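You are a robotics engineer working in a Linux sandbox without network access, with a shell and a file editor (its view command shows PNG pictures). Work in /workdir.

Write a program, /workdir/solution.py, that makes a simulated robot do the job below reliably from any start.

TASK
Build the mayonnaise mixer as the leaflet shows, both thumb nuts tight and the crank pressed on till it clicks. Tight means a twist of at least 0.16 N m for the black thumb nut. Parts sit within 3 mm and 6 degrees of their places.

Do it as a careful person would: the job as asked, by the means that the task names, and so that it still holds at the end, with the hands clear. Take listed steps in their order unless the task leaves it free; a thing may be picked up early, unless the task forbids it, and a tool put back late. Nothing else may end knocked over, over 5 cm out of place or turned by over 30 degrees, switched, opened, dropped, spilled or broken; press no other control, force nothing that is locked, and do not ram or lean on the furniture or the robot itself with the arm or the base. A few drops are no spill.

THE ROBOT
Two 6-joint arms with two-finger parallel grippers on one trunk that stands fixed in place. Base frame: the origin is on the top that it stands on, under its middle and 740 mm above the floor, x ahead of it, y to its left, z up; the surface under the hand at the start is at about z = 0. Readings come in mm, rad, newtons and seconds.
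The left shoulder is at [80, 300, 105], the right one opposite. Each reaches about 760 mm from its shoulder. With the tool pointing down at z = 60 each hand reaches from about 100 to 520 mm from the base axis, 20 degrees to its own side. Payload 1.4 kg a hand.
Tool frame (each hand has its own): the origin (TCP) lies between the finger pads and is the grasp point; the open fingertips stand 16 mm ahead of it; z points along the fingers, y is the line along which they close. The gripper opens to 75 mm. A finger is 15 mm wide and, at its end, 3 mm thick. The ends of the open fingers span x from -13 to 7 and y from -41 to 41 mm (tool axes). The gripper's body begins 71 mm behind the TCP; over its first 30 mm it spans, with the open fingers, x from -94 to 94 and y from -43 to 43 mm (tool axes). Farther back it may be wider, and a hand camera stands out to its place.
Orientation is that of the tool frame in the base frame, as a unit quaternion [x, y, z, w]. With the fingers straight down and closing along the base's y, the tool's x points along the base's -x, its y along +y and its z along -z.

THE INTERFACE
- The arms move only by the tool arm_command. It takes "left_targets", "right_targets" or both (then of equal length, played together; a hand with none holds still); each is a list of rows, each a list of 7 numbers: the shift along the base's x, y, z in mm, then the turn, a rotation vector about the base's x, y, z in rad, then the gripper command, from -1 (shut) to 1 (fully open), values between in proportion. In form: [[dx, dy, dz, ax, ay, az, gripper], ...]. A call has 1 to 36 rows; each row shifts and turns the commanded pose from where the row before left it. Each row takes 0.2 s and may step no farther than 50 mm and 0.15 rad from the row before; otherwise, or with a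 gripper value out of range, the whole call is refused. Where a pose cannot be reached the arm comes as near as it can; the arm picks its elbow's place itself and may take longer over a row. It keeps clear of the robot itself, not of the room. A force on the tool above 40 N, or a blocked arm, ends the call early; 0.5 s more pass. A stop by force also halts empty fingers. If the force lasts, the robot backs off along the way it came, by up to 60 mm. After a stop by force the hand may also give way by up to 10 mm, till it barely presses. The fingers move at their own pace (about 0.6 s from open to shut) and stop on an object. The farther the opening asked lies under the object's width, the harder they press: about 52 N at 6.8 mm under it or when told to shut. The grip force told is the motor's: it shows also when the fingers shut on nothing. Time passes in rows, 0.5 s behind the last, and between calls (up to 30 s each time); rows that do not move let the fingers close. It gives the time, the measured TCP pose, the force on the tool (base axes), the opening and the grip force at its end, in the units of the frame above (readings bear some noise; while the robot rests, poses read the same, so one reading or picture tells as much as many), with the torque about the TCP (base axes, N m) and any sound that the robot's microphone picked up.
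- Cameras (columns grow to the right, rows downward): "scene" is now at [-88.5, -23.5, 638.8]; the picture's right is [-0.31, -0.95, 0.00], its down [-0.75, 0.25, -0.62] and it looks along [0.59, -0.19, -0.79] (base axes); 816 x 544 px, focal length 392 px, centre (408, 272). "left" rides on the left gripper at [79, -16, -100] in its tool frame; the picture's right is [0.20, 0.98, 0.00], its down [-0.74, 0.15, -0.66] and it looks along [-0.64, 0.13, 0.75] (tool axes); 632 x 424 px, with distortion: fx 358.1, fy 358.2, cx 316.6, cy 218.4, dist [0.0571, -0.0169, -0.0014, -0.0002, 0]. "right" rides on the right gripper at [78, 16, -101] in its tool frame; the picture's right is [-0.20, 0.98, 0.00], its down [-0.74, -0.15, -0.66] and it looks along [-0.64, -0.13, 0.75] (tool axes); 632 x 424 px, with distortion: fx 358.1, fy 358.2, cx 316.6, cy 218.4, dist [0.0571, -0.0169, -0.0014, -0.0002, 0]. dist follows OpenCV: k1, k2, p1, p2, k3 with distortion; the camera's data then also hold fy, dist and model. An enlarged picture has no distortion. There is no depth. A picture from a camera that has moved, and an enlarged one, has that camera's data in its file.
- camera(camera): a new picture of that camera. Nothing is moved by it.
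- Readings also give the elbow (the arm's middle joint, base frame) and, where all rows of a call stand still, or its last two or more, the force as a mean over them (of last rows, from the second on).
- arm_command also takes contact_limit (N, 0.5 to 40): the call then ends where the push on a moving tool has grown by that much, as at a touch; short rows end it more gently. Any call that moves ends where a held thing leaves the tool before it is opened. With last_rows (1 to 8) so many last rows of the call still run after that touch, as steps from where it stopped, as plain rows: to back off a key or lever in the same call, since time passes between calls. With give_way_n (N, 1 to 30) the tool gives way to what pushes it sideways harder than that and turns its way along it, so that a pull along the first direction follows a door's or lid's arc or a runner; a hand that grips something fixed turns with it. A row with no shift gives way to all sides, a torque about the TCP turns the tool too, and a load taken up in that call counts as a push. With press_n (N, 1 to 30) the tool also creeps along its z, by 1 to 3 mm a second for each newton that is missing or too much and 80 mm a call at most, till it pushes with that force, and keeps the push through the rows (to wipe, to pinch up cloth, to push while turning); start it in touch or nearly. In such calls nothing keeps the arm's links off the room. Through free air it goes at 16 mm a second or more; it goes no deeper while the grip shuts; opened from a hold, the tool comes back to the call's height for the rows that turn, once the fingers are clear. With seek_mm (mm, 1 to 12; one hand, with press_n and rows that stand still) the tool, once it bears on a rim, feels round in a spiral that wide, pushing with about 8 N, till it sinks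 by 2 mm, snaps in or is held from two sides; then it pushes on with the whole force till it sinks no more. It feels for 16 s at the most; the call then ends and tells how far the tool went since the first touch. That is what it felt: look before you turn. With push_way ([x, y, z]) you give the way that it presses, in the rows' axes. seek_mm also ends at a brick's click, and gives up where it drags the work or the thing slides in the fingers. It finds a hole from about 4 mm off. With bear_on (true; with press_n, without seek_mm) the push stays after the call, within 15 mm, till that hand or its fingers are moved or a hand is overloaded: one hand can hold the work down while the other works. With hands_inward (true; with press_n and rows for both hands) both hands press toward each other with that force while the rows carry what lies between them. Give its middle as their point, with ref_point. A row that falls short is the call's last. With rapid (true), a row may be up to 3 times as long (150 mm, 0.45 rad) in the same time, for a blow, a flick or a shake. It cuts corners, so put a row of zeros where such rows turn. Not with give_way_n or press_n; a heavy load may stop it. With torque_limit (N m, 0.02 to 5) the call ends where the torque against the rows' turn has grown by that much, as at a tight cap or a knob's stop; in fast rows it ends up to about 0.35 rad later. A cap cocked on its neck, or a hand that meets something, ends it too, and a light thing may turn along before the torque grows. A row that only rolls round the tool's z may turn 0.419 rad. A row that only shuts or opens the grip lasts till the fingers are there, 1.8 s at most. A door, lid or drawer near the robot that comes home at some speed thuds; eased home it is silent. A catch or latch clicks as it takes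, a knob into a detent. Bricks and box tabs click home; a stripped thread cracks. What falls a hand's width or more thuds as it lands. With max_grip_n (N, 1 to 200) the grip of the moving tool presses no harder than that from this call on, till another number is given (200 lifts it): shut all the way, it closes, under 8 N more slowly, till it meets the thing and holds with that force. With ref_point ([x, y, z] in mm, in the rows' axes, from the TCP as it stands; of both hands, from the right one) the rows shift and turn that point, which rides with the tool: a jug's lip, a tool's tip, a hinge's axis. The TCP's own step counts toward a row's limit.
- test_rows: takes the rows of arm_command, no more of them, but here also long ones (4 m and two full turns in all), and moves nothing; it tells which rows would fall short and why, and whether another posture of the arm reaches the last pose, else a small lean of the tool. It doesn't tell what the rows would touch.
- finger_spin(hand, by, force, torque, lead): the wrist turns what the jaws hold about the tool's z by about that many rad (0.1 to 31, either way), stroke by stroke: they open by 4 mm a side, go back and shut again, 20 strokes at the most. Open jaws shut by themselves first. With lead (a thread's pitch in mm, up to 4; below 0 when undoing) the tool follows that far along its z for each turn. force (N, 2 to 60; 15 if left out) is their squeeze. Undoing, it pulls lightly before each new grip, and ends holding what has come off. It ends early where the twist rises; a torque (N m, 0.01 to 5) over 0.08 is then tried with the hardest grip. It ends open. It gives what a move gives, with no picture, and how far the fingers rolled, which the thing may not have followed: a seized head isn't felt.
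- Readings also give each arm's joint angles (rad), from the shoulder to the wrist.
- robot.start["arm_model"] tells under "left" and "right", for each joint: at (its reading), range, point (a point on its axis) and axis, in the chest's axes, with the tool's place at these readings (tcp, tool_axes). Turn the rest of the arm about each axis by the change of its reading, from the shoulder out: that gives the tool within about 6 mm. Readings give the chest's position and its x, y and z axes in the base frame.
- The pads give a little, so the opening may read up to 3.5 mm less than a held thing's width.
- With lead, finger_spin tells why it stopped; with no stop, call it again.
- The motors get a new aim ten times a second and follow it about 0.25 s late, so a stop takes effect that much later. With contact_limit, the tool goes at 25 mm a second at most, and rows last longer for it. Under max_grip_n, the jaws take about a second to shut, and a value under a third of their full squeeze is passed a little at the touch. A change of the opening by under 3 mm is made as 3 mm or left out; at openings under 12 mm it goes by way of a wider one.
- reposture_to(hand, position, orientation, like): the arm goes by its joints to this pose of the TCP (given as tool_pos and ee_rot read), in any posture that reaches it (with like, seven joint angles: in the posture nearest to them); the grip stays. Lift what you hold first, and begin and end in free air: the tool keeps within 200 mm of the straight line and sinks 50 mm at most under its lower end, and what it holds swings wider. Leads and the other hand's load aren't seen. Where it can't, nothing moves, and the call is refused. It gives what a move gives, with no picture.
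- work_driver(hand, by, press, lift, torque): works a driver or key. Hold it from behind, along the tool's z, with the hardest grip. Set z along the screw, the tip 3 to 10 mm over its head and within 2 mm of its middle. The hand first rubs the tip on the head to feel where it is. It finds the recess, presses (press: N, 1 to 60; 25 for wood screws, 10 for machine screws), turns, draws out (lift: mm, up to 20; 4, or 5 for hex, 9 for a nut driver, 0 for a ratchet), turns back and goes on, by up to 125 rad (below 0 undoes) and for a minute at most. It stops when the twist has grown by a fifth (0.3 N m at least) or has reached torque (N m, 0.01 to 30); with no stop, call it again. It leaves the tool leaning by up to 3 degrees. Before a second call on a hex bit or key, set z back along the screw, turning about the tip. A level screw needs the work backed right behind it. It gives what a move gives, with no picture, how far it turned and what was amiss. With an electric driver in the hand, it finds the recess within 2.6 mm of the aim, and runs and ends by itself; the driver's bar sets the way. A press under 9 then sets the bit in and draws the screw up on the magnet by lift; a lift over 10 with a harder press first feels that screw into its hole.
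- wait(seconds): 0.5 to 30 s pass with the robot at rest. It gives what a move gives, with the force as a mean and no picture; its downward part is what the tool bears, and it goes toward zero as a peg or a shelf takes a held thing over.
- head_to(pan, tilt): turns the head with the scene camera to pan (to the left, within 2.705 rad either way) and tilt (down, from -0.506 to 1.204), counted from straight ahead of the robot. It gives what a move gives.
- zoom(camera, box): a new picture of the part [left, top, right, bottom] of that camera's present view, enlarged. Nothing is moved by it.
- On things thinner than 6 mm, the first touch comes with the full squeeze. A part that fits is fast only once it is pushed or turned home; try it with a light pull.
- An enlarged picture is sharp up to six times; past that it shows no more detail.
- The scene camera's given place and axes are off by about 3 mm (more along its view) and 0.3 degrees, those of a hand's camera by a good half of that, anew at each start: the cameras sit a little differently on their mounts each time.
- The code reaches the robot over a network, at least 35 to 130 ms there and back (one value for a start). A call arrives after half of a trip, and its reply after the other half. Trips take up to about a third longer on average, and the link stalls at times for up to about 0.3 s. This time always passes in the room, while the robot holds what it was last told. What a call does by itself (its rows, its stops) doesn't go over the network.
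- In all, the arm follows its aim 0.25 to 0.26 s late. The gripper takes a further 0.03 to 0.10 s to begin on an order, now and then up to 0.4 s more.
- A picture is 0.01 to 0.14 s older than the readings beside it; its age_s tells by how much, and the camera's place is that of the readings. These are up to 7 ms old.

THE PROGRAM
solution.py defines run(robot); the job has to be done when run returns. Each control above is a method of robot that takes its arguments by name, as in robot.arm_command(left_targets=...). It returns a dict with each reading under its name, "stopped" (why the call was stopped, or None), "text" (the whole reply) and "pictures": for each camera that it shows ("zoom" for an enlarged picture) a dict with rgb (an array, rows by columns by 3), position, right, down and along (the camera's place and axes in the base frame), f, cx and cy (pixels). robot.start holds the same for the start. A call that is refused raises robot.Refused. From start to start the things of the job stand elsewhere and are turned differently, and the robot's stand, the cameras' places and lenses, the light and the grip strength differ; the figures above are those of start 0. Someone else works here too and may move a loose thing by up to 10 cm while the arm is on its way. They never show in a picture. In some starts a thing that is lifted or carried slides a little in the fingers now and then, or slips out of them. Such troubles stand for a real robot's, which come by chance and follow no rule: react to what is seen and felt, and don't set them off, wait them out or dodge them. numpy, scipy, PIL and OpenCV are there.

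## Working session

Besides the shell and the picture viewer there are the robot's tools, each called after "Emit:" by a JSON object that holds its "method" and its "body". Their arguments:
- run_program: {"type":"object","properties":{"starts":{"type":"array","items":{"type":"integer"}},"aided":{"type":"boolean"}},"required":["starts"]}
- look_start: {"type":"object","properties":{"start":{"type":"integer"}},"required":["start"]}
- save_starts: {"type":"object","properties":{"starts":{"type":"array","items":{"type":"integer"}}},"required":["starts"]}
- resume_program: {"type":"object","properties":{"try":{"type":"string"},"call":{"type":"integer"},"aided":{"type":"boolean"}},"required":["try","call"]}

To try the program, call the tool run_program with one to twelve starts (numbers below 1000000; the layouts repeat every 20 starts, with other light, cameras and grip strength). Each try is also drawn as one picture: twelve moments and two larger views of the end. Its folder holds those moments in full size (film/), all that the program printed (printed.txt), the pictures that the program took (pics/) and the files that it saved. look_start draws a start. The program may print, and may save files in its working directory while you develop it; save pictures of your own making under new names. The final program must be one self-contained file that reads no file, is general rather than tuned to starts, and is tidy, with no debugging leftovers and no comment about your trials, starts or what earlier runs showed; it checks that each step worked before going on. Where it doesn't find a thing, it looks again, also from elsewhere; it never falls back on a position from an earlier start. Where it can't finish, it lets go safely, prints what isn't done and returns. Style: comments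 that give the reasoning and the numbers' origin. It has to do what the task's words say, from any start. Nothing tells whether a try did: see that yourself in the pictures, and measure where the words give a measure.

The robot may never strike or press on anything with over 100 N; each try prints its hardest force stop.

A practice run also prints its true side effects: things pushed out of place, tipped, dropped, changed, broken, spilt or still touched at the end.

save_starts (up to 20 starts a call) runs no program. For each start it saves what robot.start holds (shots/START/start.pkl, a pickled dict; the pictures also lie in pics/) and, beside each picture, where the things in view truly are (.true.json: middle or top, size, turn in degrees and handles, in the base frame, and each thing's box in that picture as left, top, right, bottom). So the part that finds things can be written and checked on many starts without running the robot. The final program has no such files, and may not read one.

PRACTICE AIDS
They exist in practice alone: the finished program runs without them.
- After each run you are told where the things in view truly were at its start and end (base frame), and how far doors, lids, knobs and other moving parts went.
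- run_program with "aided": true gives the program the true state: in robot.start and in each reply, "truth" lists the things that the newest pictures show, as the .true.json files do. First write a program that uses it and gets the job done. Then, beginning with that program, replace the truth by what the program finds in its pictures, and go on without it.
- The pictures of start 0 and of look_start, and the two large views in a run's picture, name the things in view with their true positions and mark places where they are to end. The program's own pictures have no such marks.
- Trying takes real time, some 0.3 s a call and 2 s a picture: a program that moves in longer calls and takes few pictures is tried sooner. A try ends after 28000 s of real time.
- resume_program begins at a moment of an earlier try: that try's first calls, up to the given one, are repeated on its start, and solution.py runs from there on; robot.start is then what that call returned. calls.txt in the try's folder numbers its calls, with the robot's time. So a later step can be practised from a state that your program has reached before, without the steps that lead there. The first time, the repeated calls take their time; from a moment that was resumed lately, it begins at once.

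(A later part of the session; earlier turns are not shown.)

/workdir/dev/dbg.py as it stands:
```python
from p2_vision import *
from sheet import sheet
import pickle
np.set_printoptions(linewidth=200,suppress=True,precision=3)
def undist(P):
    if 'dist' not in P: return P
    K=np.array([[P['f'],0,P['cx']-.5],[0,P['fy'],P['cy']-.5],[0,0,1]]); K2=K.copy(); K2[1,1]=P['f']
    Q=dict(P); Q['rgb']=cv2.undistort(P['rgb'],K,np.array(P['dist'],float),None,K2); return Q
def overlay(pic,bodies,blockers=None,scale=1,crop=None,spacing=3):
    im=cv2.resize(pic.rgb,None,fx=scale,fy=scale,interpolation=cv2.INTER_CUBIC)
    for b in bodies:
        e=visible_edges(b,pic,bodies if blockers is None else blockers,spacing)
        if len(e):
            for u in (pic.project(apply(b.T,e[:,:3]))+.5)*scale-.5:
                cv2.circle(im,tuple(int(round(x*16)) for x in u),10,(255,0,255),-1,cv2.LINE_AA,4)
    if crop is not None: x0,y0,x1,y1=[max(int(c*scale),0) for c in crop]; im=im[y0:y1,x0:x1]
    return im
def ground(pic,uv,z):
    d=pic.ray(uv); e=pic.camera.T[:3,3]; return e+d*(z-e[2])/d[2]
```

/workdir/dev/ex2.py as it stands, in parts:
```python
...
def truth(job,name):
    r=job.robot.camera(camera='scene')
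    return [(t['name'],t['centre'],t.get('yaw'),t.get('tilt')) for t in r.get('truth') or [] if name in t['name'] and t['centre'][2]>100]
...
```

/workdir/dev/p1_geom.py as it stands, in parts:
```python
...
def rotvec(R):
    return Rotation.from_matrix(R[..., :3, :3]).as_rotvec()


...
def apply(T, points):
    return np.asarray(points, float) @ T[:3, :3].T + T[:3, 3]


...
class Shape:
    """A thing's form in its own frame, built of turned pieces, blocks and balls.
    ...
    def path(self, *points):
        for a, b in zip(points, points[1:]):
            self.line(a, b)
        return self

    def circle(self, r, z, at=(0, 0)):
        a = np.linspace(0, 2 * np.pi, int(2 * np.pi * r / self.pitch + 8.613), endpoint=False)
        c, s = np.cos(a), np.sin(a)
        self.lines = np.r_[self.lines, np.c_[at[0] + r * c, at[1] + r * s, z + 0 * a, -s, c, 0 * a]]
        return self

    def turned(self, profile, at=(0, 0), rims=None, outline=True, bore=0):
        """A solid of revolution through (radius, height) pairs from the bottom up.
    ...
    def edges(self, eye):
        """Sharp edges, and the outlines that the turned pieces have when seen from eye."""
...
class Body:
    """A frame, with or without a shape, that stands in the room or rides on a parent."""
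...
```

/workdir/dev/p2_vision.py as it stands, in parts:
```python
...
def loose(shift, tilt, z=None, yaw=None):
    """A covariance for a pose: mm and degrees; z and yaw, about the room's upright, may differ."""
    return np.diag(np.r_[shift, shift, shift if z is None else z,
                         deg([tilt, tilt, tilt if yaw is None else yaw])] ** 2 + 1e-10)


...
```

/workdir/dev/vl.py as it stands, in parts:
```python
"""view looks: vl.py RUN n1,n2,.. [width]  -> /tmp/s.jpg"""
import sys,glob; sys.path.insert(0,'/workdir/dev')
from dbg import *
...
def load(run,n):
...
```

Emit:
{"method": "resume_program", "body": {"try": "017_start3", "call": 374, "aided": true}}

```text
start 3: the program ran to its end; ended at 1020 s after 452 calls; force stops 0; side effects: none; picture: runs/018_start3/film.png
truly, at the start (base frame, mm): mixer jar middle [424.0, 21.0, 65.0], turned -70.0 degrees; mixer bridge middle [499.0, -245.0, 26.0], turned -90.0 degrees; wire beater middle [290.0, 40.0, 76.0], turned -90.0 degrees; small gear middle [193.0, -406.0, 7.0], turned -84.0 degrees; wire beater middle [485.0, -96.0, 76.0], turned 31.0 degrees; small gear middle [271.0, -445.0, 19.0], turned 40.0 degrees; large gear middle [497.0, -410.0, 41.0], turned 131.0 degrees; gear strap middle [425.0, -245.0, 23.0], turned -90.0 degrees; oil funnel middle [435.0, -518.0, 49.0], turned 32.0 degrees; drip pin middle [500.0, -480.0, 50.0], turned -90.0 degrees; black thumb nut middle [207.0, -458.0, 8.0], turned -129.0 degrees; black thumb nut middle [410.0, -451.0, 20.0], turned 111.0 degrees; mixer crank middle [339.0, -489.0, 23.0], turned -76.0 degrees; red napkin middle [481.0, 226.0, 18.0], its own corners [[499.0, 219.0, 8.0], [533.0, 145.0, 10.0], [459.0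, 111.0, 1.0], [379.0, 328.0, 1.0]], 33% lying open; blue peg tin middle [270.0, 290.0, 15.0], turned -90.0 degrees; clothes peg middle [260.0, 195.0, 6.0], turned -90.0 degrees
truly, at the end (base frame, mm): mixer jar middle [306.0, -234.0, 79.0], turned -111.0 degrees; mixer bridge middle [294.0, -255.0, 154.0], turned -90.0 degrees; wire beater middle [306.0, -254.0, 104.0], turned -135.0 degrees; small gear middle [306.0, -217.0, 159.0], turned 14.0 degrees; wire beater middle [306.0, -216.0, 104.0], turned 47.0 degrees; small gear middle [306.0, -255.0, 159.0], turned 99.0 degrees; large gear middle [305.0, -303.0, 180.0], turned 153.0 degrees; gear strap middle [467.0, -245.0, 15.0], turned -87.0 degrees; oil funnel middle [435.0, -518.0, 49.0], turned 32.0 degrees; drip pin middle [500.0, -480.0, 50.0], turned -90.0 degrees; black thumb nut middle [410.0, -451.0, 20.0], turned 111.0 degrees; mixer crank middle [339.0, -489.0, 23.0], turned -76.0 degrees; grey drying board middle [385.0, -255.0, 24.0], turned -90.0 degrees; mixer stand middle [305.0, -255.0, 100.0], turned -90.0 degrees; mixer leaflet middle [661.0, -184.0, 133.0], turned -91.0 degrees; red napkin middle [481.0, 226.0, 18.0], its own corners [[499.0, 219.0, 8.0], [533.0, 145.0, 10.0], [459.0, 111.0, 1.0], [379.0, 328.0, 1.0]], 33% lying open
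 -0.9] [1.3, 0.8, 3.2]
strap: the strap doesn't go in
== strap  call 780  t 959  real 863
    look 56 sure 0.97 hand [-0.  -0.9  1.2] offset [-0.7 -0.2 -0.1  4.7 -0.4 -4. ] {'strap': 1.23}
      part [-0.2 -1.2  1.7] [-0.3  0.7 -0.5] at [ 299.9 -250.9  220.1]
    look 57 sure 1.02 hand [-1.2  4.4 -1. ] offset [ 0.2 -0.3  0.3  4.2 -0.1 -3.2] {'strap': 1.15}
      part [-1.2  4.3 -1. ] [-0.2 -0.   0. ] at [ 437.2 -231.5   47.1]
      bring [ 3.4 -7.7 -6.2] [-0.5  0.5 -0.2]
      bring [-0.1 -1.   0. ] [ 0.1 -0.1  0.1]
      trim [-0.1 -1.   0. ] [ 0.1 -0.1  0.1]
    look 58 sure 1.02 hand [0.  1.6 0.5] offset [ 0.3 -0.4  0.3  4.2 -0.3 -3.2] {'strap': 1.21}
      part [-0.   1.6  0.5] [ 0.2 -0.   0.2] at [ 440.6 -236.6   41.4]
      bring [ -0.1  -2.6 -14.5] [-0.1 -0.1 -0.1]
      bring [-2.3  0.4 -2.6] [-0.1  0.3  0.1]
      bring [-1.2 -2.1 -0.8] [-0.1  0.1 -0.3]
      trim [-1.2 -2.1 -0.8] [-0.1  0.1 -0.3]
      trim [ 3.3 -1.1 -0.1] [ 0.1 -0.9 -0.3]
      trim [ 2.4 -1.4  0.1] [ 0.2 -0.6 -0.4]
      trim [ 1.6 -0.1  0.6] [ 0.5 -0.5 -0.2]
      trim [ 1.6 -0.1  0.6] [ 0.5 -0.5 -0.2]
      trim [ 1.6 -0.1  0.6] [ 0.5 -0.5 -0.2]
    look 59 sure 0.89 hand [-0.4  0.2 -2.4] offset [ 0.3 -0.3  0.7  3.7 -0.3 -3.1] {'strap': 1.25}
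      part [ 0.7 -0.6 -3.4] [ 1.  -4.7 -0. ] at [ 441.3 -240.    20.9]
   grasp [-14.  -1.  20.] [ 0.22  0.51 -0.83] q [ 0.06  0.18  2.01  0.66  1.06 -1.49]
    look 61 sure 0.96 hand [ 0.1 -3.7 -0.1] offset [-0.2 -0.4  0.9  3.6 -0.3 -3. ] {'strap': 1.09}
      part [ 0.2  1.2 -0.1] [-0.1  0.2 -0.1] at [ 441.5 -238.8   20.8]
      bring [-3.8  6.2 -3.6] [-0.1  1.   0.9]
      bring [ 0.1 -0.2 -0.9] [-0.2 -0.1  0.4]
      trim [ 0.1 -0.2 -0.9] [-0.2 -0.1  0.4]
      bring [  5.1  11.4 -20.1] [-0.2 -0.1  0.4]
      bring [-2.9  0.7 -3.1] [0.1 0.8 0.3]
      bring [-1.8  0.  -1.9] [-0.1  0.5  0.1]
      trim [-1.8  0.  -1.9] [-0.1  0.5  0.1]
    look 62 sure 0.95 hand [0.7 0.3 2.4] offset [-0.2 -0.7  0.7  3.7 -0.2 -2.9] {'strap': 1.15}
      part [-0.3  0.1 -0. ] [-0.   0.3 -0.1] at [ 441.2 -238.7   20.7]
      bring [-2.6 -0.1 -4.2] [-0.   1.2  0. ]
      bring [-0.3  0.   0.4] [ 0.   0.3 -0.2]
      trim [-0.3  0.   0.4] [ 0.   0.3 -0.2]
      bring [  4.4  11.2 -18. ] [ 0.   0.3 -0.2]
      bring [-0.3 -1.6 -2.6] [-0.1  0.5  0.1]
      bring [-1.6  0.5 -0.8] [0.2 0.3 0.1]
      trim [-1.6  0.5 -0.8] [0.2 0.3 0.1]
      trim [-1.2  0.2 -0.8] [0.1 0.3 0. ]
   opening 0.0 28 40.0
strap: the fingers didn't close on the strap as they should
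```

```bash
cd /workdir; grep -v "bring\|trim" runs/018_start3/printed.txt | cut -c1-170 | head -120
```

```text
restoring /workdir/states/493.3_75.pkl 0.0
joint mismatch [ 0.002  0.     0.     0.     0.    -0.002]
== strap  call 375  t 494  real 151
   grasp [ 1. -2. 14.] [ 0.17  0.13 -0.98] q [-0.04  0.2   2.    0.77  1.44  1.53]
    look 1 sure 0.95 hand [0.9 0.4 1.4] offset [-0.2 -0.5  0.5  4.2 -0.3 -3.1] {'strap': 1.29}
      part [ 0.2 -1.2  0.1] [ 0.2  0.2 -0.2] at [ 422.4 -240.    23.1]
    look 2 sure 1.02 hand [ 0.5 -0.9  0.6] offset [-0.6 -0.7  0.8  3.8 -0.8 -3.4] {'strap': 1.29}
      part [-0.   0.5  0.1] [0.3 0.2 0.2] at [ 422.4 -239.5   23.2]
   opening 27.6 28 51.8
    look 3 sure 1.00 hand [ 0.2 -0.3 -1.6] offset [-0.6 -0.2  0.4  4.1 -0.7 -3.3] {'strap': 1.24}
      part [ 0.1 -0.5 -1.4] [ 0.4  0.5 -0.2] at [ 422.1 -240.8   36.9]
    look 4 sure 1.00 hand [-1.1  0.8  0.6] offset [-0.2 -0.3  0.3  4.4 -0.4 -3.4] {'strap': 0.87}
      part [-1.1  1.1  0.5] [-0.8 -0.7  0.5] at [ 298.5 -249.8  232.4]
    look 5 sure 1.01 hand [-0.2  0.6 -0.5] offset [-0.  -0.2  0.3  4.4 -0.3 -3.4] {'strap': 0.88}
      part [-0.3  0.3 -0.8] [-0.   0.1  0.1] at [ 301.1 -249.3  214.8]
    lined up? [ 0.7 -0.1  0.2] [ 0.1  0.  -0.1]
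      lower 39.2 [0.3 0.2] [1.5, 1.1, 0.3]
      lower 35.2 [-0.2  0.3] [1.8, -0.2, 1.0]
      lower 29.2 [0.2 0.3] [2.5, 0.9, 1.7]
    look 6 sure 0.95 hand [-0.4 -0.8  0.1] offset [-0.2 -0.3  0.3  4.5 -0.2 -3.3] {'strap': 0.89}
      part [-0.4 -1.  -0.2] [-0.2  0.  -0.3] at [ 302.2 -250.4  203. ]
    lined up? [-0.3  1.  -1.1] [-0.1  0.2  0.4]
    look 7 sure 0.98 hand [ 0.9  0.3 -0.4] offset [ 0.1 -0.   0.1  4.5 -0.  -3.2] {'strap': 0.91}
      part [ 0.9  0.2 -0.5] [-0.2 -0.1  0. ] at [ 302.9 -250.   203.1]
    lined up? [-1.   0.6 -1.2] [-0.1  0.5  0.2]
    look 8 sure 0.95 hand [ 0.6  0.1 -0.2] offset [ 0.1  0.   0.2  4.4 -0.1 -3.2] {'strap': 0.91}
      part [ 0.7 -0.  -0.4] [ 0.  -0.2 -0.1] at [ 302.6 -249.9  203.1]
    lined up? [-0.6  0.6 -1.1] [-0.1  0.4  0.2]
      lower 28.9 [ 0.1 -0.2] [2.2, -0.4, 1.8]
      lower 27.5 [ 0.5 -0.2] [2.4, -0.6, 2.7]
      lower 27.4 [-0.9 -0.3] [1.1, -0.5, 4.5]
      lower 26.7 [0.5 0.6] [2.3, -0.5, 4.4]
    look 9 sure 0.95 hand [ 0.4 -0.3  0.5] offset [ 0.1  0.2 -0.1  4.5 -0.  -3.3] {'strap': 1.05}
      part [ 0.3 -0.5  0.4] [0.4 0.6 0.2] at [ 301.7 -250.5  201.2]
    lined up? [0.2 1.3 0.8] [-0.2 -0.8 -0.5]
    look 10 sure 0.95 hand [ 0.2 -0.2 -0.4] offset [ 0.1  0.2  0.1  4.3  0.1 -3.3] {'strap': 1.02}
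      part [ 0.3 -0.1 -0.4] [-0.2  0.1 -0. ] at [ 302.4 -249.3  202.3]
    lined up? [-0.5  0.1 -0.3] [-0.7 -1.  -0.4]
      lower 28.9 [-0.2 -0.3] [2.1, -1.3, 1.8]
      lower 28.0 [-0.5 -0.7] [2.4, -1.5, 2.5]
      lower 27.4 [-0.2  0.8] [1.4, -0.1, 3.0]
      lower 27.1 [-0.6  0.3] [1.3, -2.1, 5.3]
    look 11 sure 0.92 hand [ 0.1 -1.2  0.3] offset [-0.2  0.1  0.1  4.3  0.1 -3.1] {'strap': 1.04}
      part [ 0.2 -1.2  0.3] [-0.  -0.  -0.4] at [ 302.6 -250.8  201.7]
    lined up? [-0.7  1.6  0.3] [-0.  -0.3  0.6]
    look 12 sure 0.93 hand [-0.  -0.1  0.3] offset [-0.1  0.1 -0.   4.4  0.2 -3.1] {'strap': 1.04}
      part [-0.  -0.2  0.2] [-0.1  0.1 -0. ] at [ 302.3 -249.   202.4]
    lined up? [-0.4 -0.3 -0.5] [-0.4 -0.2 -0.2]
      lower 28.1 [-0.3 -0.3] [2.9, -1.4, 1.8]
      lower 28.4 [-0.5 -0.3] [1.1, -0.7, 3.3]
      lower 28.0 [-0.1 -0.3] [1.3, -2.0, 5.9]
    look 13 sure 0.93 hand [-0.2  0.1 -0.5] offset [-0.1  0.2  0.1  4.4  0.1 -3.2] {'strap': 1.05}
      part [-0.2  0.3 -0.7] [0.1 0.2 0.1] at [ 302.2 -249.   202.5]
    lined up? [-0.3 -0.3 -0.5] [-0.2 -0.1  0.1]
      lower 29.3 [-0.3 -0.2] [2.2, -1.1, 0.6]
      lower 27.2 [-0.1  0.1] [2.2, -1.0, 2.4]
      lower 26.9 [-0.2  0.1] [1.5, -1.3, 3.3]
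      lower 26.4 [-0.3  0.5] [0.6, -0.9, 3.6]
    look 14 sure 0.94 hand [-0.  -0.   0.3] offset [-0.1  0.2  0.1  4.4  0.2 -3.1] {'strap': 1.06}
      part [ 0.  -0.2  0.2] [-0.  -0.1 -0.1] at [ 302.2 -248.9  203.1]
    lined up? [-0.3 -0.4 -1.2] [-0.  -0.2  0. ]
      lower 28.6 [-0.   0.8] [1.7, -0.4, 1.1]
      lower 27.2 [ 0.1 -0.3] [1.9, -0.9, 1.8]
      lower 27.1 [-0.3 -0.8] [2.1, -1.9, 3.2]
      lower 26.8 [-0.6  1.3] [1.2, -0.4, 4.1]
strap: the strap doesn't go in
== strap  call 463  t 585  real 291
    look 15 sure 0.98 hand [-0.5  1.2  0.9] offset [ 0.   0.2 -0.1  4.6 -0.1 -3.3] {'strap': 1.1}
      part [-0.7  2.5  2.3] [-0.2 -0.8  0.5] at [ 301.6 -247.6  218.1]
    look 16 sure 0.92 hand [-1.  -2.5  0.5] offset [-0.7 -0.5  0.8  3.9 -0.7 -3.5] {'strap': 1.25}
      part [-0.9 -2.6  0.5] [ 0.6 -0.4 -0.5] at [ 421.8 -241.7   48.3]
    look 17 sure 0.99 hand [1.1 0.1 0.7] offset [-0.6 -0.4  0.4  4.1 -0.7 -3.3] {'strap': 1.23}
      part [ 1.  -0.   0.7] [-0.   0.2 -0.2] at [ 424.7 -239.9   42.7]
    look 18 sure 0.96 hand [-0.6  2.4 -1.5] offset [-0.3 -0.5  1.   3.5 -0.7 -3.2] {'strap': 1.29}
      part [-0.3  0.9 -0.1] [0.6 1.7 0.1] at [ 420.9 -239.3   24.5]
   grasp [ 1. -2. 14.] [ 0.14  0.14 -0.98] q [ 0.22  0.22  1.92  0.83  1.46 -1.35]
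    look 20 sure 0.89 hand [ 0.1 -2.2  0.3] offset [-0.3 -0.3  0.7  3.9 -0.  -3.2] {'strap': 1.14}
      part [-0.6 -1.  -0.2] [-1.1 -0.4  0.1] at [ 420.3 -240.3   24.2]
    look 21 sure 0.98 hand [0.5 1.7 1.3] offset [-0.2 -0.5  0.5  4.  -0.4 -3.4] {'strap': 1.06}
      part [-0.1  0.3 -0.1] [-0.2 -0.2 -0. ] at [ 420.2 -239.9   24.1]
   opening 27.4 28 51.8
    look 22 sure 0.91 hand [-0.6  0.3 -2.4] offset [-0.2 -0.3  0.8  3.7 -0.4 -3.4] {'strap': 1.2}
      part [-0.5  1.4 -3.2] [ 0.4 -0.2  0.1] at [ 416.1 -239.6   32.2]
      tries [0.75, 0.91]
    look 23 sure 0.98 hand [-2.  -1.3  2.3] offset [-0.5 -0.4  0.3  4.5 -0.6 -3.6] {'strap': 0.91}
      part [-1.3 -0.5  0.9] [ 0.6 -1.4  0.3] at [ 302.5 -247.6  229.2]
    look 24 sure 1.00 hand [ 0.3 -0.3  0.4] offset [-0.6 -0.3  0.2  4.5 -0.6 -3.7] {'strap': 0.89}
      part [ 0.3 -0.2  0.3] [ 0.1 -0.4  0.1] at [ 302.2 -249.3  214.3]
    lined up? [-0.6 -0.   0.6] [-0.  -0.1 -0. ]
      lower 41.9 [ 0.7 -0.6] [2.3, 0.6, 1.7]
      lower 40.4 [0.5 0.6] [2.6, 1.0, 1.2]
      lower 39.0 [0.5 0.5] [0.9, 1.1, 1.1]
      lower 36.8 [0.1 0.8] [1.3, 0.4, 2.3]
      lower 31.6 [-0.3 -0.3] [2.4, 0.0, 2.1]
    look 25 sure 0.99 hand [ 0.1  0.2 -1.2] offset [-0.4 -0.4  0.5  4.3 -0.5 -3.7] {'strap': 0.9}
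      part [ 0.2  0.2 -1.3] [-0.2 -0.1 -0. ] at [ 302.1 -249.2  201.6]
    lined up? [-0.3 -0.2  0.3] [ 0.2  0.4 -0.1]
      lower 29.1 [-0.2  0.8] [2.1, 0.6, 1.8]
      lower 26.5 [-0.1 -0.5] [2.7, -0.5, 2.0]
      lower 26.2 [-0.3  0. ] [2.2, 1.5, 3.0]
      lower 25.8 [-0.8 -0.1] [1.9, 0.5, 2.3]
    look 26 sure 1.01 hand [-0.1 -0.4  0.8] offset [-0.3 -0.4  0.3  4.4 -0.2 -3.5] {'strap': 0.89}
      part [-0.1 -0.5  0.8] [-0.3 -0.1 -0.1] at [ 302.3 -249.3  201.5]
    lined up? [-0.5 -0.1  0.5] [ 0.4  0.2 -0.1]
      lower 27.9 [-0.1  0. ] [1.2, 1.8, 1.5]
      lower 27.8 [-0.3 -0. ] [2.5, 1.2, 2.5]
      lower 26.9 [0.4 0. ] [1.9, 0.9, 3.5]
      lower 27.1 [-0.  -0.4] [1.1, 0.0, 2.8]
      lower 27.2 [ 0.2 -0.4] [1.4, -0.3, 3.4]
    look 27 sure 1.01 hand [0.1 0.5 0.4] offset [-0.2 -0.4  0.3  4.4 -0.3 -3.6] {'strap': 0.87}
      part [0.1 0.5 0.4] [ 0.1 -0.   0. ] at [ 302.  -247.9  202.8]
    lined up? [-0.1 -1.4 -0.9] [-0.1  0.2 -0.2]
    look 28 sure 1.01 hand [-0.2  1.2 -0.4] offset [-0.1 -0.3  0.3  4.4 -0.6 -3.6] {'strap': 0.89}
      part [-0.2  1.3 -0.4] [0.2 0.1 0.2] at [ 301.9 -248.   203.1]
    lined up? [-0.1 -1.4 -1.2] [ 0.   0.  -0.2]
    look 29 sure 1.00 hand [-0.1  0.  -0.4] offset [-0.1 -0.3  0.4  4.4 -0.6 -3.6] {'strap': 0.9}
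      part [-0.2 -0.  -0.5] [0.  0.1 0. ] at [ 302.3 -248.7  203.5]
    lined up? [-0.4 -0.6 -1.6] [ 0.3 -0.  -0.2]
      lower 30.9 [ 0.1 -0.1] [2.0, 1.0, 2.0]
      lower 29.8 [ 0.2 -0.1] [2.9, 1.2, 1.6]
```

```bash
cd /workdir; python dev/vl.py 18 14,27 3 620; python -c "
import cv2; print(cv2.imread('/tmp/s.jpg').shape)"
```

```text
(830, 1860, 3)
```

View /tmp/s.jpg

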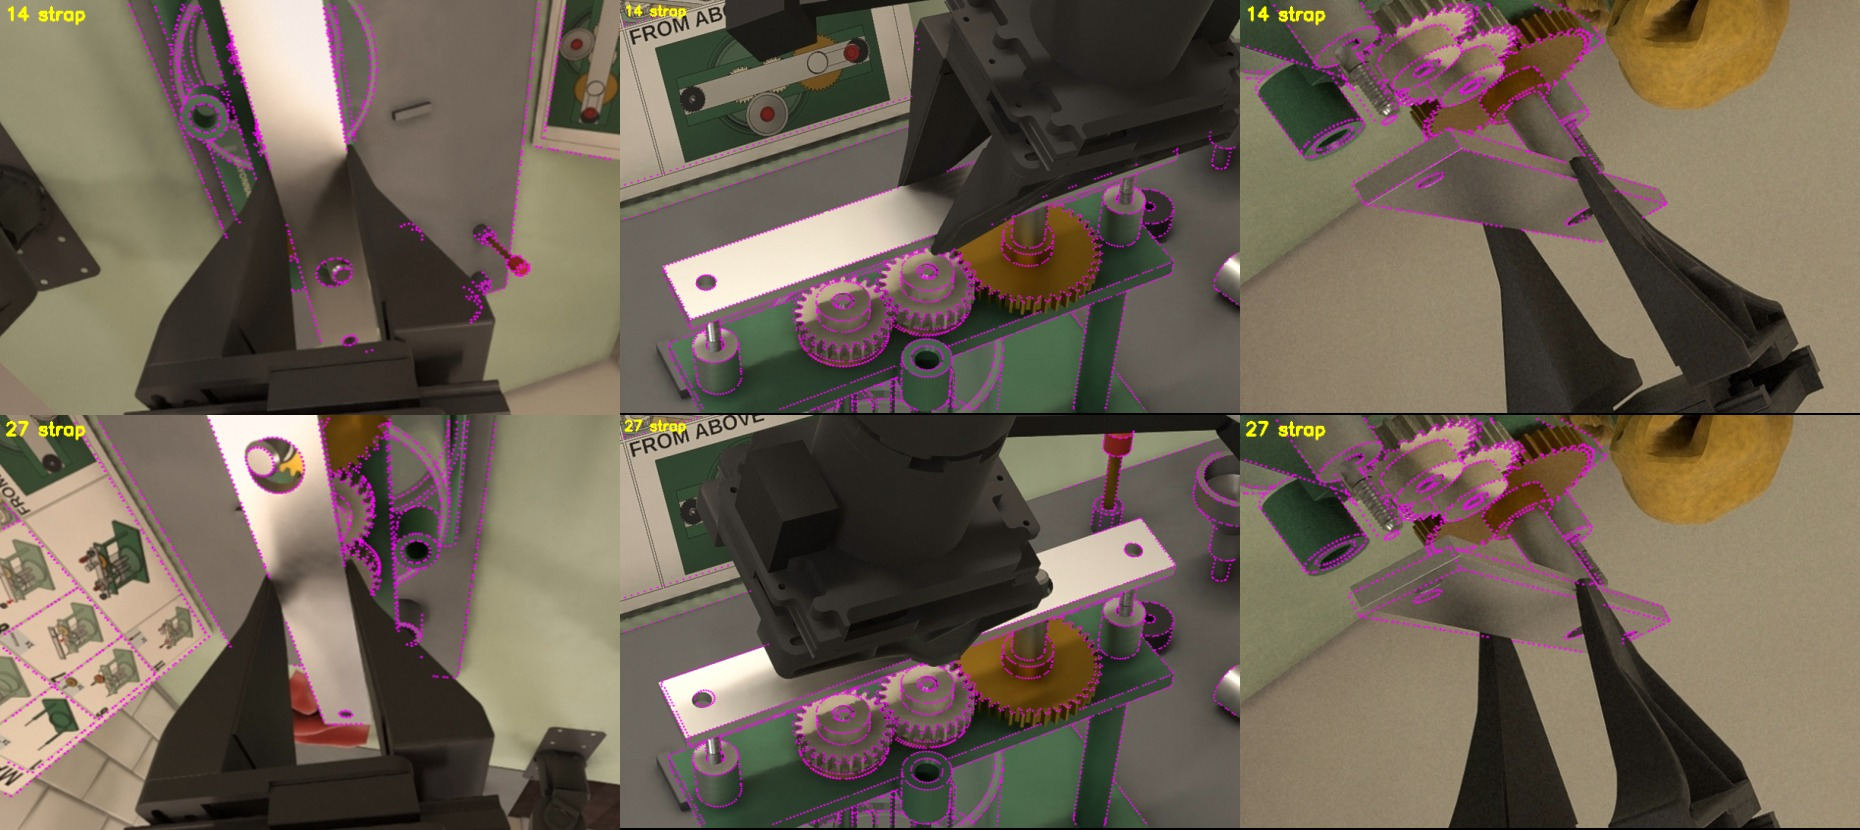

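```bash
cd /workdir; cat > /tmp/t13.py <<'E'
import sys; sys.path.insert(0,'/workdir/dev')
from vl import *
np.set_printoptions(linewidth=200,suppress=True,precision=2)
for n in (7,8,9,11,13,14,25,26,27,29):
    d,B,bodies,arms,pics=load(18,n)
    s,g,st,br=B['strap'],B['large gear'],B['stand'],B['bridge']
    def rel(): 
        h=apply(s.T,[48,0,0]); return apply(inv(g.T),h)[2].round(1),(h-apply(g.T,[0,0,45]))[:2], (apply(g.T,[0,0,45])-apply(st.T,[48,0,0]))[:2], np.degrees(rotvec(inv(st.T)@s.T)), np.degrees(g.T[:2,2])
    a=rel()
    fr={s:loose(1,1),g:loose(1,1),br:loose(1,.3),st:loose(1,.05)}; fr.update({p.camera:loose(.5,.1) for p in pics})
    fit(pics,[b for b in bodies if len(b.shape.edges(1e3*X))],fr,bodies+arms,5)
    print(n,*a,'|',*rel())
E
python /tmp/t13.py; python - <<'E'
import pickle
T=pickle.load(open('/workdir/runs/018_start3/truth.pkl','rb'))
for n in sorted(T)[3:14]:
    print(n,[(t['name'][:10],t['centre'],t.get('yaw'),t.get('tilt')) for t in T[n] if t['name'] in('gear strap','large gear')])
E
```

```text
7 50.4 [-2.    0.46] [ 2.72 -1.03] [ 4.45  0.07 -0.25] [ 0.86 -0.24] | 49.5 [-1.59  0.44] [ 2.4  -1.18] [ 4.47  0.04 -0.36] [ 0.99 -0.61]
8 50.3 [-2.38  0.55] [ 2.71 -1.03] [ 4.45  0.08 -0.24] [ 0.86 -0.24] | 49.4 [-2.    0.51] [ 2.41 -1.16] [ 3.98  0.2  -0.25] [ 1.15 -0.6 ]
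9 48.3 [-2.67 -0.15] [ 2.7  -1.02] [3.25 0.24 0.45] [ 0.85 -0.24] | 48.1 [-2.69 -0.11] [ 2.42 -0.93] [3.11 0.2  0.42] [ 1.   -0.31]
11 49.0 [-2.61 -0.48] [ 2.68 -1.01] [ 3.74 -0.02 -0.55] [ 0.85 -0.23] | 48.9 [-2.59 -0.34] [ 2.36 -0.97] [ 3.72 -0.07 -0.57] [ 0.98 -0.47]
13 49.6 [-2.57  1.39] [ 2.67 -1.  ] [ 3.85  0.19 -0.07] [ 0.84 -0.23] | 49.4 [-2.55  1.45] [ 2.63 -1.08] [ 3.88  0.14 -0.09] [ 0.98 -0.33]
14 50.4 [-2.58  1.5 ] [ 2.66 -0.99] [ 3.84  0.04 -0.04] [ 0.84 -0.23] | 50.3 [-2.62  1.58] [ 2.68 -1.15] [ 3.88 -0.02 -0.06] [ 1.07 -0.41]
25 49.1 [-2.4   1.26] [ 2.32 -0.77] [ 8.39 -0.22  0.1 ] [ 0.73 -0.16] | 49.1 [-2.24  1.5 ] [ 2.22 -0.94] [ 8.32 -0.23  0.09] [ 0.58 -0.18]
26 49.2 [-2.28  1.16] [ 2.3  -0.78] [ 8.24 -0.42  0.09] [ 0.73 -0.16] | 49.1 [-2.19  1.36] [ 2.2  -0.88] [ 8.16 -0.5   0.03] [ 0.66 -0.19]
27 50.1 [-2.47  2.56] [ 2.28 -0.78] [8.19 0.09 0.23] [ 0.72 -0.16] | 50.1 [-2.29  2.7 ] [ 2.02 -0.8 ] [8.11 0.06 0.22] [ 0.61 -0.18]
29 51.1 [-2.24  1.7 ] [ 2.25 -0.79] [ 7.99 -0.27  0.19] [ 0.71 -0.16] | 51.0 [-2.17  1.9 ] [ 2.14 -0.89] [ 7.82 -0.32  0.14] [ 0.73 -0.2 ]
378 [('large gear', [306.0, -303.0, 180.0], 154.0, 0), ('gear strap', [425.0, -245.0, 23.0], -90.0, 0)]
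379 [('large gear', [306.0, -303.0, 180.0], 154.0, 0), ('gear strap', [425.0, -245.0, 23.0], -90.0, 0)]
380 [('large gear', [306.0, -303.0, 180.0], 154.0, 0), ('gear strap', [425.0, -245.0, 23.0], -90.0, 0)]
381 [('large gear', [306.0, -303.0, 180.0], 154.0, 0), ('gear strap', [425.0, -245.0, 23.0], -90.0, 0)]
382 [('large gear', [306.0, -303.0, 180.0], 154.0, 0), ('gear strap', [425.0, -245.0, 23.0], -90.0, 0)]
383 [('large gear', [306.0, -303.0, 180.0], 154.0, 0), ('gear strap', [425.0, -245.0, 23.0], -90.0, 0)]
384 [('large gear', [306.0, -303.0, 180.0], 154.0, 0), ('gear strap', [424.0, -246.0, 36.0], -90.0, 1)]
385 [('large gear', [306.0, -303.0, 180.0], 154.0, 0), ('gear strap', [424.0, -246.0, 36.0], -90.0, 1)]
386 [('large gear', [306.0, -303.0, 180.0], 154.0, 0), ('gear strap', [301.0, -255.0, 232.0], -89.0, 5)]
387 [('large gear', [306.0, -303.0, 180.0], 154.0, 0), ('gear strap', [301.0, -255.0, 232.0], -89.0, 5)]
388 [('large gear', [306.0, -303.0, 180.0], 154.0, 0), ('gear strap', [301.0, -255.0, 232.0], -89.0, 5)]
```

```bash
cd /workdir; cat > /tmp/t13.py <<'E'
import sys; sys.path.insert(0,'/workdir/dev')
from vl import *
np.set_printoptions(linewidth=200,suppress=True,precision=2)
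for run,n in ((18,4),(18,5),(18,23),(18,24),(17,11),(17,14),(15,8),(15,14),(15,15)):
    d,B,bodies,arms,pics=load(run,n)
    if len(pics)<3: continue
    st=B['stand']
    rods=[Body('rod',Shape(1).turned([(3,156),(3,175),(2,176)],(x,0),[2]),st.T) for x in POSTS]
    posts=[Body('post',Shape().turned([(7.9,12),(7.9,128)],(x,0)),st.T) for x in POSTS]
    ring=Body('ring',Shape().turned([(59, FOOT_TOP), (59, 23.4)], JAR_AT, rims=[1], bore=53).circle(55, 23.4, JAR_AT),st.T)
    bs=[b for b in bodies if len(b.shape.edges(1e3*X)) and b is not st]+rods+posts+[ring]
    fr={b:loose(1,1) for b in bs if b.name in [p.name for p in B.values() if isinstance(p,Part)]}
    fr.update({b:loose(2,.001,z=.3) for b in rods+posts+[ring]})
    fr.update({p.camera:loose(.3,.05) for p in pics})
    cov,seen=fit(pics,bs,fr,[b for b in bodies if b is not st]+arms+rods+posts,5)
    print(run,n,d['tag'],st.T[:3,3],*[(b.name,(b.T-st.T)[:3,3].round(1).tolist(),seen[b][1]) for b in rods+posts+[ring]],'bridge',(B['bridge'].T-st.T)[:3,3])
E
python /tmp/t13.py
```

```text
18 4 strap [ 302.09 -249.43   11.98] ('rod', [0.0, 0.0, 0.2], 93) ('rod', [-0.7, 0.6, -0.0], 73) ('post', [0.0, 0.0, 0.0], 0) ('post', [0.5, -0.3, 0.0], 68) ('ring', [-0.5, -0.9, -0.1], 73) bridge [  1.28  -0.6  127.44]
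18 5 strap [ 302.11 -249.41   11.98] ('rod', [0.4, -0.1, 0.0], 104) ('rod', [-0.3, 0.3, -0.1], 73) ('post', [0.0, 0.0, 0.0], 0) ('post', [0.6, -0.4, 0.0], 89) ('ring', [0.3, -1.0, 0.0], 124) bridge [  1.42  -0.7  127.47]
18 23 strap [ 302.53 -249.7    11.97] ('rod', [-0.4, -0.2, 0.1], 103) ('rod', [-1.3, 0.8, -0.1], 71) ('post', [0.0, 0.0, 0.0], 0) ('post', [0.4, -0.6, 0.0], 69) ('ring', [-0.0, -0.9, -0.0], 51) bridge [  1.17  -0.98 127.42]
18 24 strap [ 302.63 -249.68   11.97] ('rod', [0.4, -0.5, 0.0], 104) ('rod', [-0.2, -0.1, 0.0], 74) ('post', [0.0, 0.0, 0.0], 0) ('post', [0.4, -0.5, 0.0], 92) ('ring', [0.3, -0.1, 0.0], 86) bridge [  1.14  -0.89 127.21]
17 11 right small gear right beater [ 302.38 -249.61   11.99] ('rod', [-0.1, 0.1, -0.0], 143) ('rod', [0.3, -0.1, 0.0], 62) ('post', [0.1, -0.0, -0.0], 32) ('post', [-0.4, 0.5, 0.0], 125) ('ring', [0.3, 0.0, 0.0], 100) bridge [  1.16  -0.49 127.31]
17 14 right small gear right beater [ 302.47 -249.65   11.98] ('rod', [-0.2, 0.1, -0.1], 146) ('rod', [0.0, -0.0, 0.1], 51) ('post', [-0.1, 0.0, 0.0], 81) ('post', [-0.5, 0.6, -0.0], 143) ('ring', [0.4, -0.1, -0.0], 164) bridge [  1.29  -0.51 127.13]
15 8 jar [ 302.01 -249.68   12.  ] ('rod', [0.0, 0.1, -0.0], 48) ('rod', [0.9, -0.9, -0.0], 53) ('post', [-0.1, 0.1, 0.1], 391) ('post', [0.6, -0.5, -0.0], 302) ('ring', [0.0, -0.1, -0.1], 1125) bridge [204.67  10.74   0.03]
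15 14 bridge [ 302.15 -249.7    12.  ] ('rod', [0.4, -1.2, 0.1], 45) ('rod', [0.0, 0.0, 0.0], 0) ('post', [0.1, -0.0, -0.3], 194) ('post', [-0.1, 0.1, -0.4], 295) ('ring', [0.2, -0.1, 0.0], 301) bridge [ -2.11   1.39 179.44]
15 15 bridge [ 302.26 -249.71   12.  ] ('rod', [0.5, -0.7, 0.0], 57) ('rod', [0.0, 0.0, 0.0], 0) ('post', [0.1, 0.0, -0.3], 204) ('post', [0.0, 0.1, -0.4], 293) ('ring', [0.3, -0.1, -0.0], 295) bridge [ -0.59   0.6  180.54]
```

```bash
cd /workdir; grep -v "bring\|trim\|lower\|look\|lined" runs/018_start3/printed.txt | cut -c1-170 | sed -n '32,100p'
```

```text
      part [-1.3 -0.5  0.9] [ 0.6 -1.4  0.3] at [ 302.5 -247.6  229.2]
      part [ 0.3 -0.2  0.3] [ 0.1 -0.4  0.1] at [ 302.2 -249.3  214.3]
      part [ 0.2  0.2 -1.3] [-0.2 -0.1 -0. ] at [ 302.1 -249.2  201.6]
      part [-0.1 -0.5  0.8] [-0.3 -0.1 -0.1] at [ 302.3 -249.3  201.5]
      part [0.1 0.5 0.4] [ 0.1 -0.   0. ] at [ 302.  -247.9  202.8]
      part [-0.2  1.3 -0.4] [0.2 0.1 0.2] at [ 301.9 -248.   203.1]
      part [-0.2 -0.  -0.5] [0.  0.1 0. ] at [ 302.3 -248.7  203.5]
      part [ 0.5 -0.7  0.6] [-0.3 -0.1 -0. ] at [ 302.2 -249.5  202.7]
      part [-0.2  0.1 -0.4] [-0.   0.1  0. ] at [ 302.2 -248.4  202. ]
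strap: the strap doesn't go in
== strap  call 572  t 709  real 486
      part [ 0.  -1.7  1.7] [-0.1  0.8 -0.5] at [ 302.3 -250.6  219.4]
      part [-1.   3.9 -1.3] [-0.2 -0.6  0.2] at [ 419.4 -238.1   43.8]
      part [ 0.6 -0.1  0.1] [ 0.1 -0.6 -0. ] at [ 421.2 -239.9   43.6]
      part [-0.2 -1.1 -2.5] [ 0.5 -3.8 -0.1] at [ 421.  -240.6   22.2]
   grasp [21. -2. 20.] [ 0.27  0.13 -0.95] q [-0.12  0.12  2.11  0.66  1.41  1.47]
      part [ 0.1 -1.8  0. ] [-0.2  0.  -0.5] at [ 421.1 -242.4   22.3]
      part [-0.2 -0.1 -0.1] [ 0.2  0.1 -0. ] at [ 420.9 -242.6   22.2]
   opening 0.0 28 36.3
strap: the fingers didn't close on the strap as they should
== strap  call 607  t 756  real 533
   grasp [21. -2. 20.] [ 0.27  0.13 -0.95] q [-0.12  0.12  2.11  0.66  1.41  1.47]
      tries [0.72, 0.46, 0.5, 0.7, 0.73]
      tries [0.28, 0.31, 0.26]
      part [ 1.4  1.9 -0. ] [ 0.1 -0.  -3. ] at [ 422.4 -240.7   22.2]
strap: the strap isn't where it was
== strap  call 628  t 786  real 562
   strap 1.11 [ 440. -239.   23.] 0 True
   grasp [ 1. -2. 14.] [ 0.16  0.13 -0.98] q [ 0.22  0.27  1.87  0.82  1.48 -1.35]
      part [ 0.6 -0.4 -0.1] [-0.  -0.3 -0.1] at [ 440.5 -239.    23. ]
      part [ 0.1 -0.2 -0.1] [-0.1 -0.2 -0. ] at [ 440.5 -239.2   22.9]
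   opening 27.6 28 52.3
      part [-0.1  0.2 -2.7] [0.1 0.4 0. ] at [ 438.4 -238.8   35.1]
      part [-1.   0.9  2.1] [ 0.7 -1.   0.6] at [ 299.9 -249.5  225.1]
      part [ 0.6 -0.3 -1.2] [0.1 0.1 0.1] at [ 301.9 -249.4  213.5]
      part [-0.  -0.  -0.4] [-0.   0.  -0.1] at [ 302.3 -249.1  200.9]
      part [-0.4  0.3 -0.3] [-0.   0.1  0.1] at [ 301.6 -249.6  202.7]
      part [-0.2 -0.7  0.1] [-0.  -0.2 -0.1] at [ 301.9 -250.8  202.1]
      part [ 0.3  0.6 -0.4] [-0.   0.1  0.1] at [ 302.5 -248.7  202.6]
      part [0.1 0.1 0.1] [-0.3 -0.2  0.2] at [ 302.9 -249.2  193.9]
      part [-0.3 -0.4  0.5] [-0.   0.1 -0.2] at [ 302.  -249.1  194. ]
      part [-0.1 -0.5  0. ] [0.3 0.1 0. ] at [ 302.2 -250.   193.2]
      part [ 0.1 -0.5  0.4] [-0.1 -0.1 -0.2] at [ 301.5 -249.   195.4]
      part [-0.1  0.7  0. ] [-0.  -0.1  0.5] at [ 302.1 -248.5  193.7]
strap: the strap doesn't go in
== strap  call 780  t 959  real 863
      part [-0.2 -1.2  1.7] [-0.3  0.7 -0.5] at [ 299.9 -250.9  220.1]
      part [-1.2  4.3 -1. ] [-0.2 -0.   0. ] at [ 437.2 -231.5   47.1]
      part [-0.   1.6  0.5] [ 0.2 -0.   0.2] at [ 440.6 -236.6   41.4]
      part [ 0.7 -0.6 -3.4] [ 1.  -4.7 -0. ] at [ 441.3 -240.    20.9]
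   grasp [-14.  -1.  20.] [ 0.22  0.51 -0.83] q [ 0.06  0.18  2.01  0.66  1.06 -1.49]
      part [ 0.2  1.2 -0.1] [-0.1  0.2 -0.1] at [ 441.5 -238.8   20.8]
      part [-0.3  0.1 -0. ] [-0.   0.3 -0.1] at [ 441.2 -238.7   20.7]
   opening 0.0 28 40.0
strap: the fingers didn't close on the strap as they should
```

```bash
cd /workdir; grep -n "193\.\|195\." runs/018_start3/printed.txt | head -3; awk '/look 4[89] /,/doesn.t go in/' runs/018_start3/printed.txt | cut -c1-120 | grep -v "bring" | head -70; python dev/vl.py 18 52 3 620
```

```text
390:      part [0.1 0.1 0.1] [-0.3 -0.2  0.2] at [ 302.9 -249.2  193.9]
423:      part [-0.1 -0.5  0. ] [0.3 0.1 0. ] at [ 302.2 -250.   193.2]
437:      part [ 0.1 -0.5  0.4] [-0.1 -0.1 -0.2] at [ 301.5 -249.   195.4]
    look 48 sure 1.01 hand [-0.4  0.3 -0.2] offset [-0.5 -0.2  0.3  4.3 -0.6 -3.8] {'strap': 0.88}
      part [-0.4  0.3 -0.3] [-0.   0.1  0.1] at [ 301.6 -249.6  202.7]
    lined up? [ 0.7  0.3 -0.8] [ 0.1  0.1 -0.1]
      trim [ 0.7  0.3 -0.8] [ 0.1  0.1 -0.1]
      trim [-0.5 -0.6 -1.3] [-0.   0.4 -0.2]
      trim [-0.3 -0.3 -1.5] [-0.   0.4  0. ]
      lower 29.7 [ 0.1 -0.2] [1.9, 0.4, 1.5]
      lower 29.0 [-0.2 -0.3] [3.0, -0.3, 1.8]
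      lower 27.9 [-0.  -0.2] [2.1, -0.8, 2.3]
      lower 27.5 [-0.1 -0.2] [1.3, 0.4, 1.4]
      lower 26.4 [0.  0.8] [2.0, 1.6, 3.3]
      lower 27.4 [-0.7 -0.4] [2.2, -0.3, 2.9]
      lower 27.5 [-0.5 -0.3] [2.9, 0.9, 3.5]
      trim [-0.   0.8 -0.1] [-0.4 -0.  -0.1]
    look 49 sure 0.98 hand [-0.2 -0.6 -0. ] offset [-0.7 -0.3  0.3  4.3 -0.6 -4. ] {'strap': 0.89}
      part [-0.2 -0.7  0.1] [-0.  -0.2 -0.1] at [ 301.9 -250.8  202.1]
    lined up? [ 0.2  1.4 -0.2] [-0.4  0.1  0. ]
      trim [ 0.2  1.4 -0.2] [-0.4  0.1  0. ]
      trim [-0.3 -1.2 -1.1] [-0.8  0.5 -0.3]
      trim [-0.1 -0.  -1.1] [-0.4  0.4 -0.1]
    look 50 sure 1.00 hand [ 0.3  0.6 -0.4] offset [-0.6 -0.2  0.4  4.3 -0.7 -3.9] {'strap': 0.89}
      part [ 0.3  0.6 -0.4] [-0.   0.1  0.1] at [ 302.5 -248.7  202.6]
    lined up? [-0.4 -0.7 -0.7] [-0.4  0.4 -0.2]
      trim [-0.4 -0.7 -0.7] [-0.4  0.4 -0.2]
      trim [-1.2 -0.3 -1.7] [-0.2  0.7  0.1]
      trim [-0.8  0.2 -1.6] [-0.2  0.6  0. ]
      trim [-0.5 -1.  -1.5] [-0.3  0.5 -0.1]
      trim [-0.6 -0.5 -1.6] [-0.1  0.6 -0.1]
      trim [-0.4 -0.5 -1.5] [-0.1  0.5 -0.1]
      lower 31.8 [-0.7 -0.2] [2.1, 0.2, 1.0]
      lower 29.9 [-0.7 -0.4] [1.6, 0.0, 0.3]
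      lower 29.2 [-0.8 -0.4] [2.2, 0.0, 0.7]
      lower 26.1 [-0.8 -0.1] [2.1, 0.3, 2.9]
      lower 26.1 [-0.5  0.2] [1.8, 0.3, 3.1]
      lower 25.4 [-0.4 -0.6] [1.6, 0.5, 4.9]
      lower 26.0 [-0.8 -0.3] [2.0, 0.8, 2.7]
      lower 24.9 [-1.5  0.3] [1.3, -0.3, 2.8]
      lower 25.2 [-0.9 -1.3] [2.0, -0.7, 1.9]
      lower 20.9 [-0.6 -0.1] [1.8, -0.1, 1.9]
      trim [-1.1 -0.1  0.8] [ 0.5  0.  -0.3]
      trim [-0.6 -0.   0.1] [ 0.4  0.  -0. ]
    look 51 sure 0.98 hand [0.1 0.2 0.1] offset [-0.3 -0.3  0.4  4.2 -0.4 -4. ] {'strap': 0.9}
      part [0.1 0.1 0.1] [-0.3 -0.2  0.2] at [ 302.9 -249.2  193.9]
    lined up? [-0.8 -0.1  0. ] [ 0.8  0.2 -0.3]
      trim [-0.8 -0.1  0. ] [ 0.8  0.2 -0.3]
      trim [-0.8 -0.4 -0.5] [ 0.6  0.2 -0. ]
      trim [-0.9 -0.2 -0.5] [0.6 0.2 0. ]
      trim [-0.6 -0.4 -0.9] [ 0.5  0.2 -0. ]
      trim [-0.6 -0.4 -0.9] [ 0.5  0.2 -0. ]
      trim [ 0.1 -0.2 -2.3] [0.3 0.5 0.1]
      lower 24.6 [-1.1 -0.2] [1.8, 1.5, 2.2]
      lower 23.7 [-1.4 -0.7] [2.7, 0.9, 2.1]
      lower 23.1 [-1.9 -0.9] [2.3, 0.4, 2.8]
      lower 19.8 [ 0.4 -0. ] [2.5, 0.3, 1.8]
      lower 19.7 [-0.9 -0.5] [2.0, -0.2, 2.0]
      lower 18.7 [-0.7 -1.9] [2.1, -0.7, 3.5]
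      lower 19.5 [-1.6 -0.3] [1.9, 1.3, 2.4]
      lower 18.8 [-0.7 -0.4] [1.0, 1.1, 3.0]
      trim [-0.2 -0.6  0.4] [-0.2  0.2 -0. ]
    look 52 sure 0.96 hand [-0.2 -0.3  0.3] offset [-0.4 -0.3  0.4  4.3 -0.4 -3.9] {'strap': 0.9}
      part [-0.3 -0.4  0.5] [-0.   0.1 -0.2] at [ 302.  -249.1  194. ]
    lined up? [-0.  -0.2 -0.1] [-0.2  0.1  0.2]
      trim [-0.  -0.2 -0.1] [-0.2  0.1  0.2]
      lower 23.4 [-0.5 -0.2] [2.1, 1.3, 1.0]
      lower 21.3 [ 0.5 -0.4] [2.3, 0.7, 2.9]
      lower 20.8 [-0.7 -0.3] [1.3, 2.3, 1.4]
      lower 19.7 [-0.  -0.4] [2.6, 0.8, 2.1]
      lower 20.0 [-0.4 -0.5] [2.0, 0.1, 1.7]
      lower 20.1 [-0.  -0.1] [1.3, 1.4, 4.5]
      trim [-0.4  0.2  0.8] [ 0.3 -0.3 -0.1]
```

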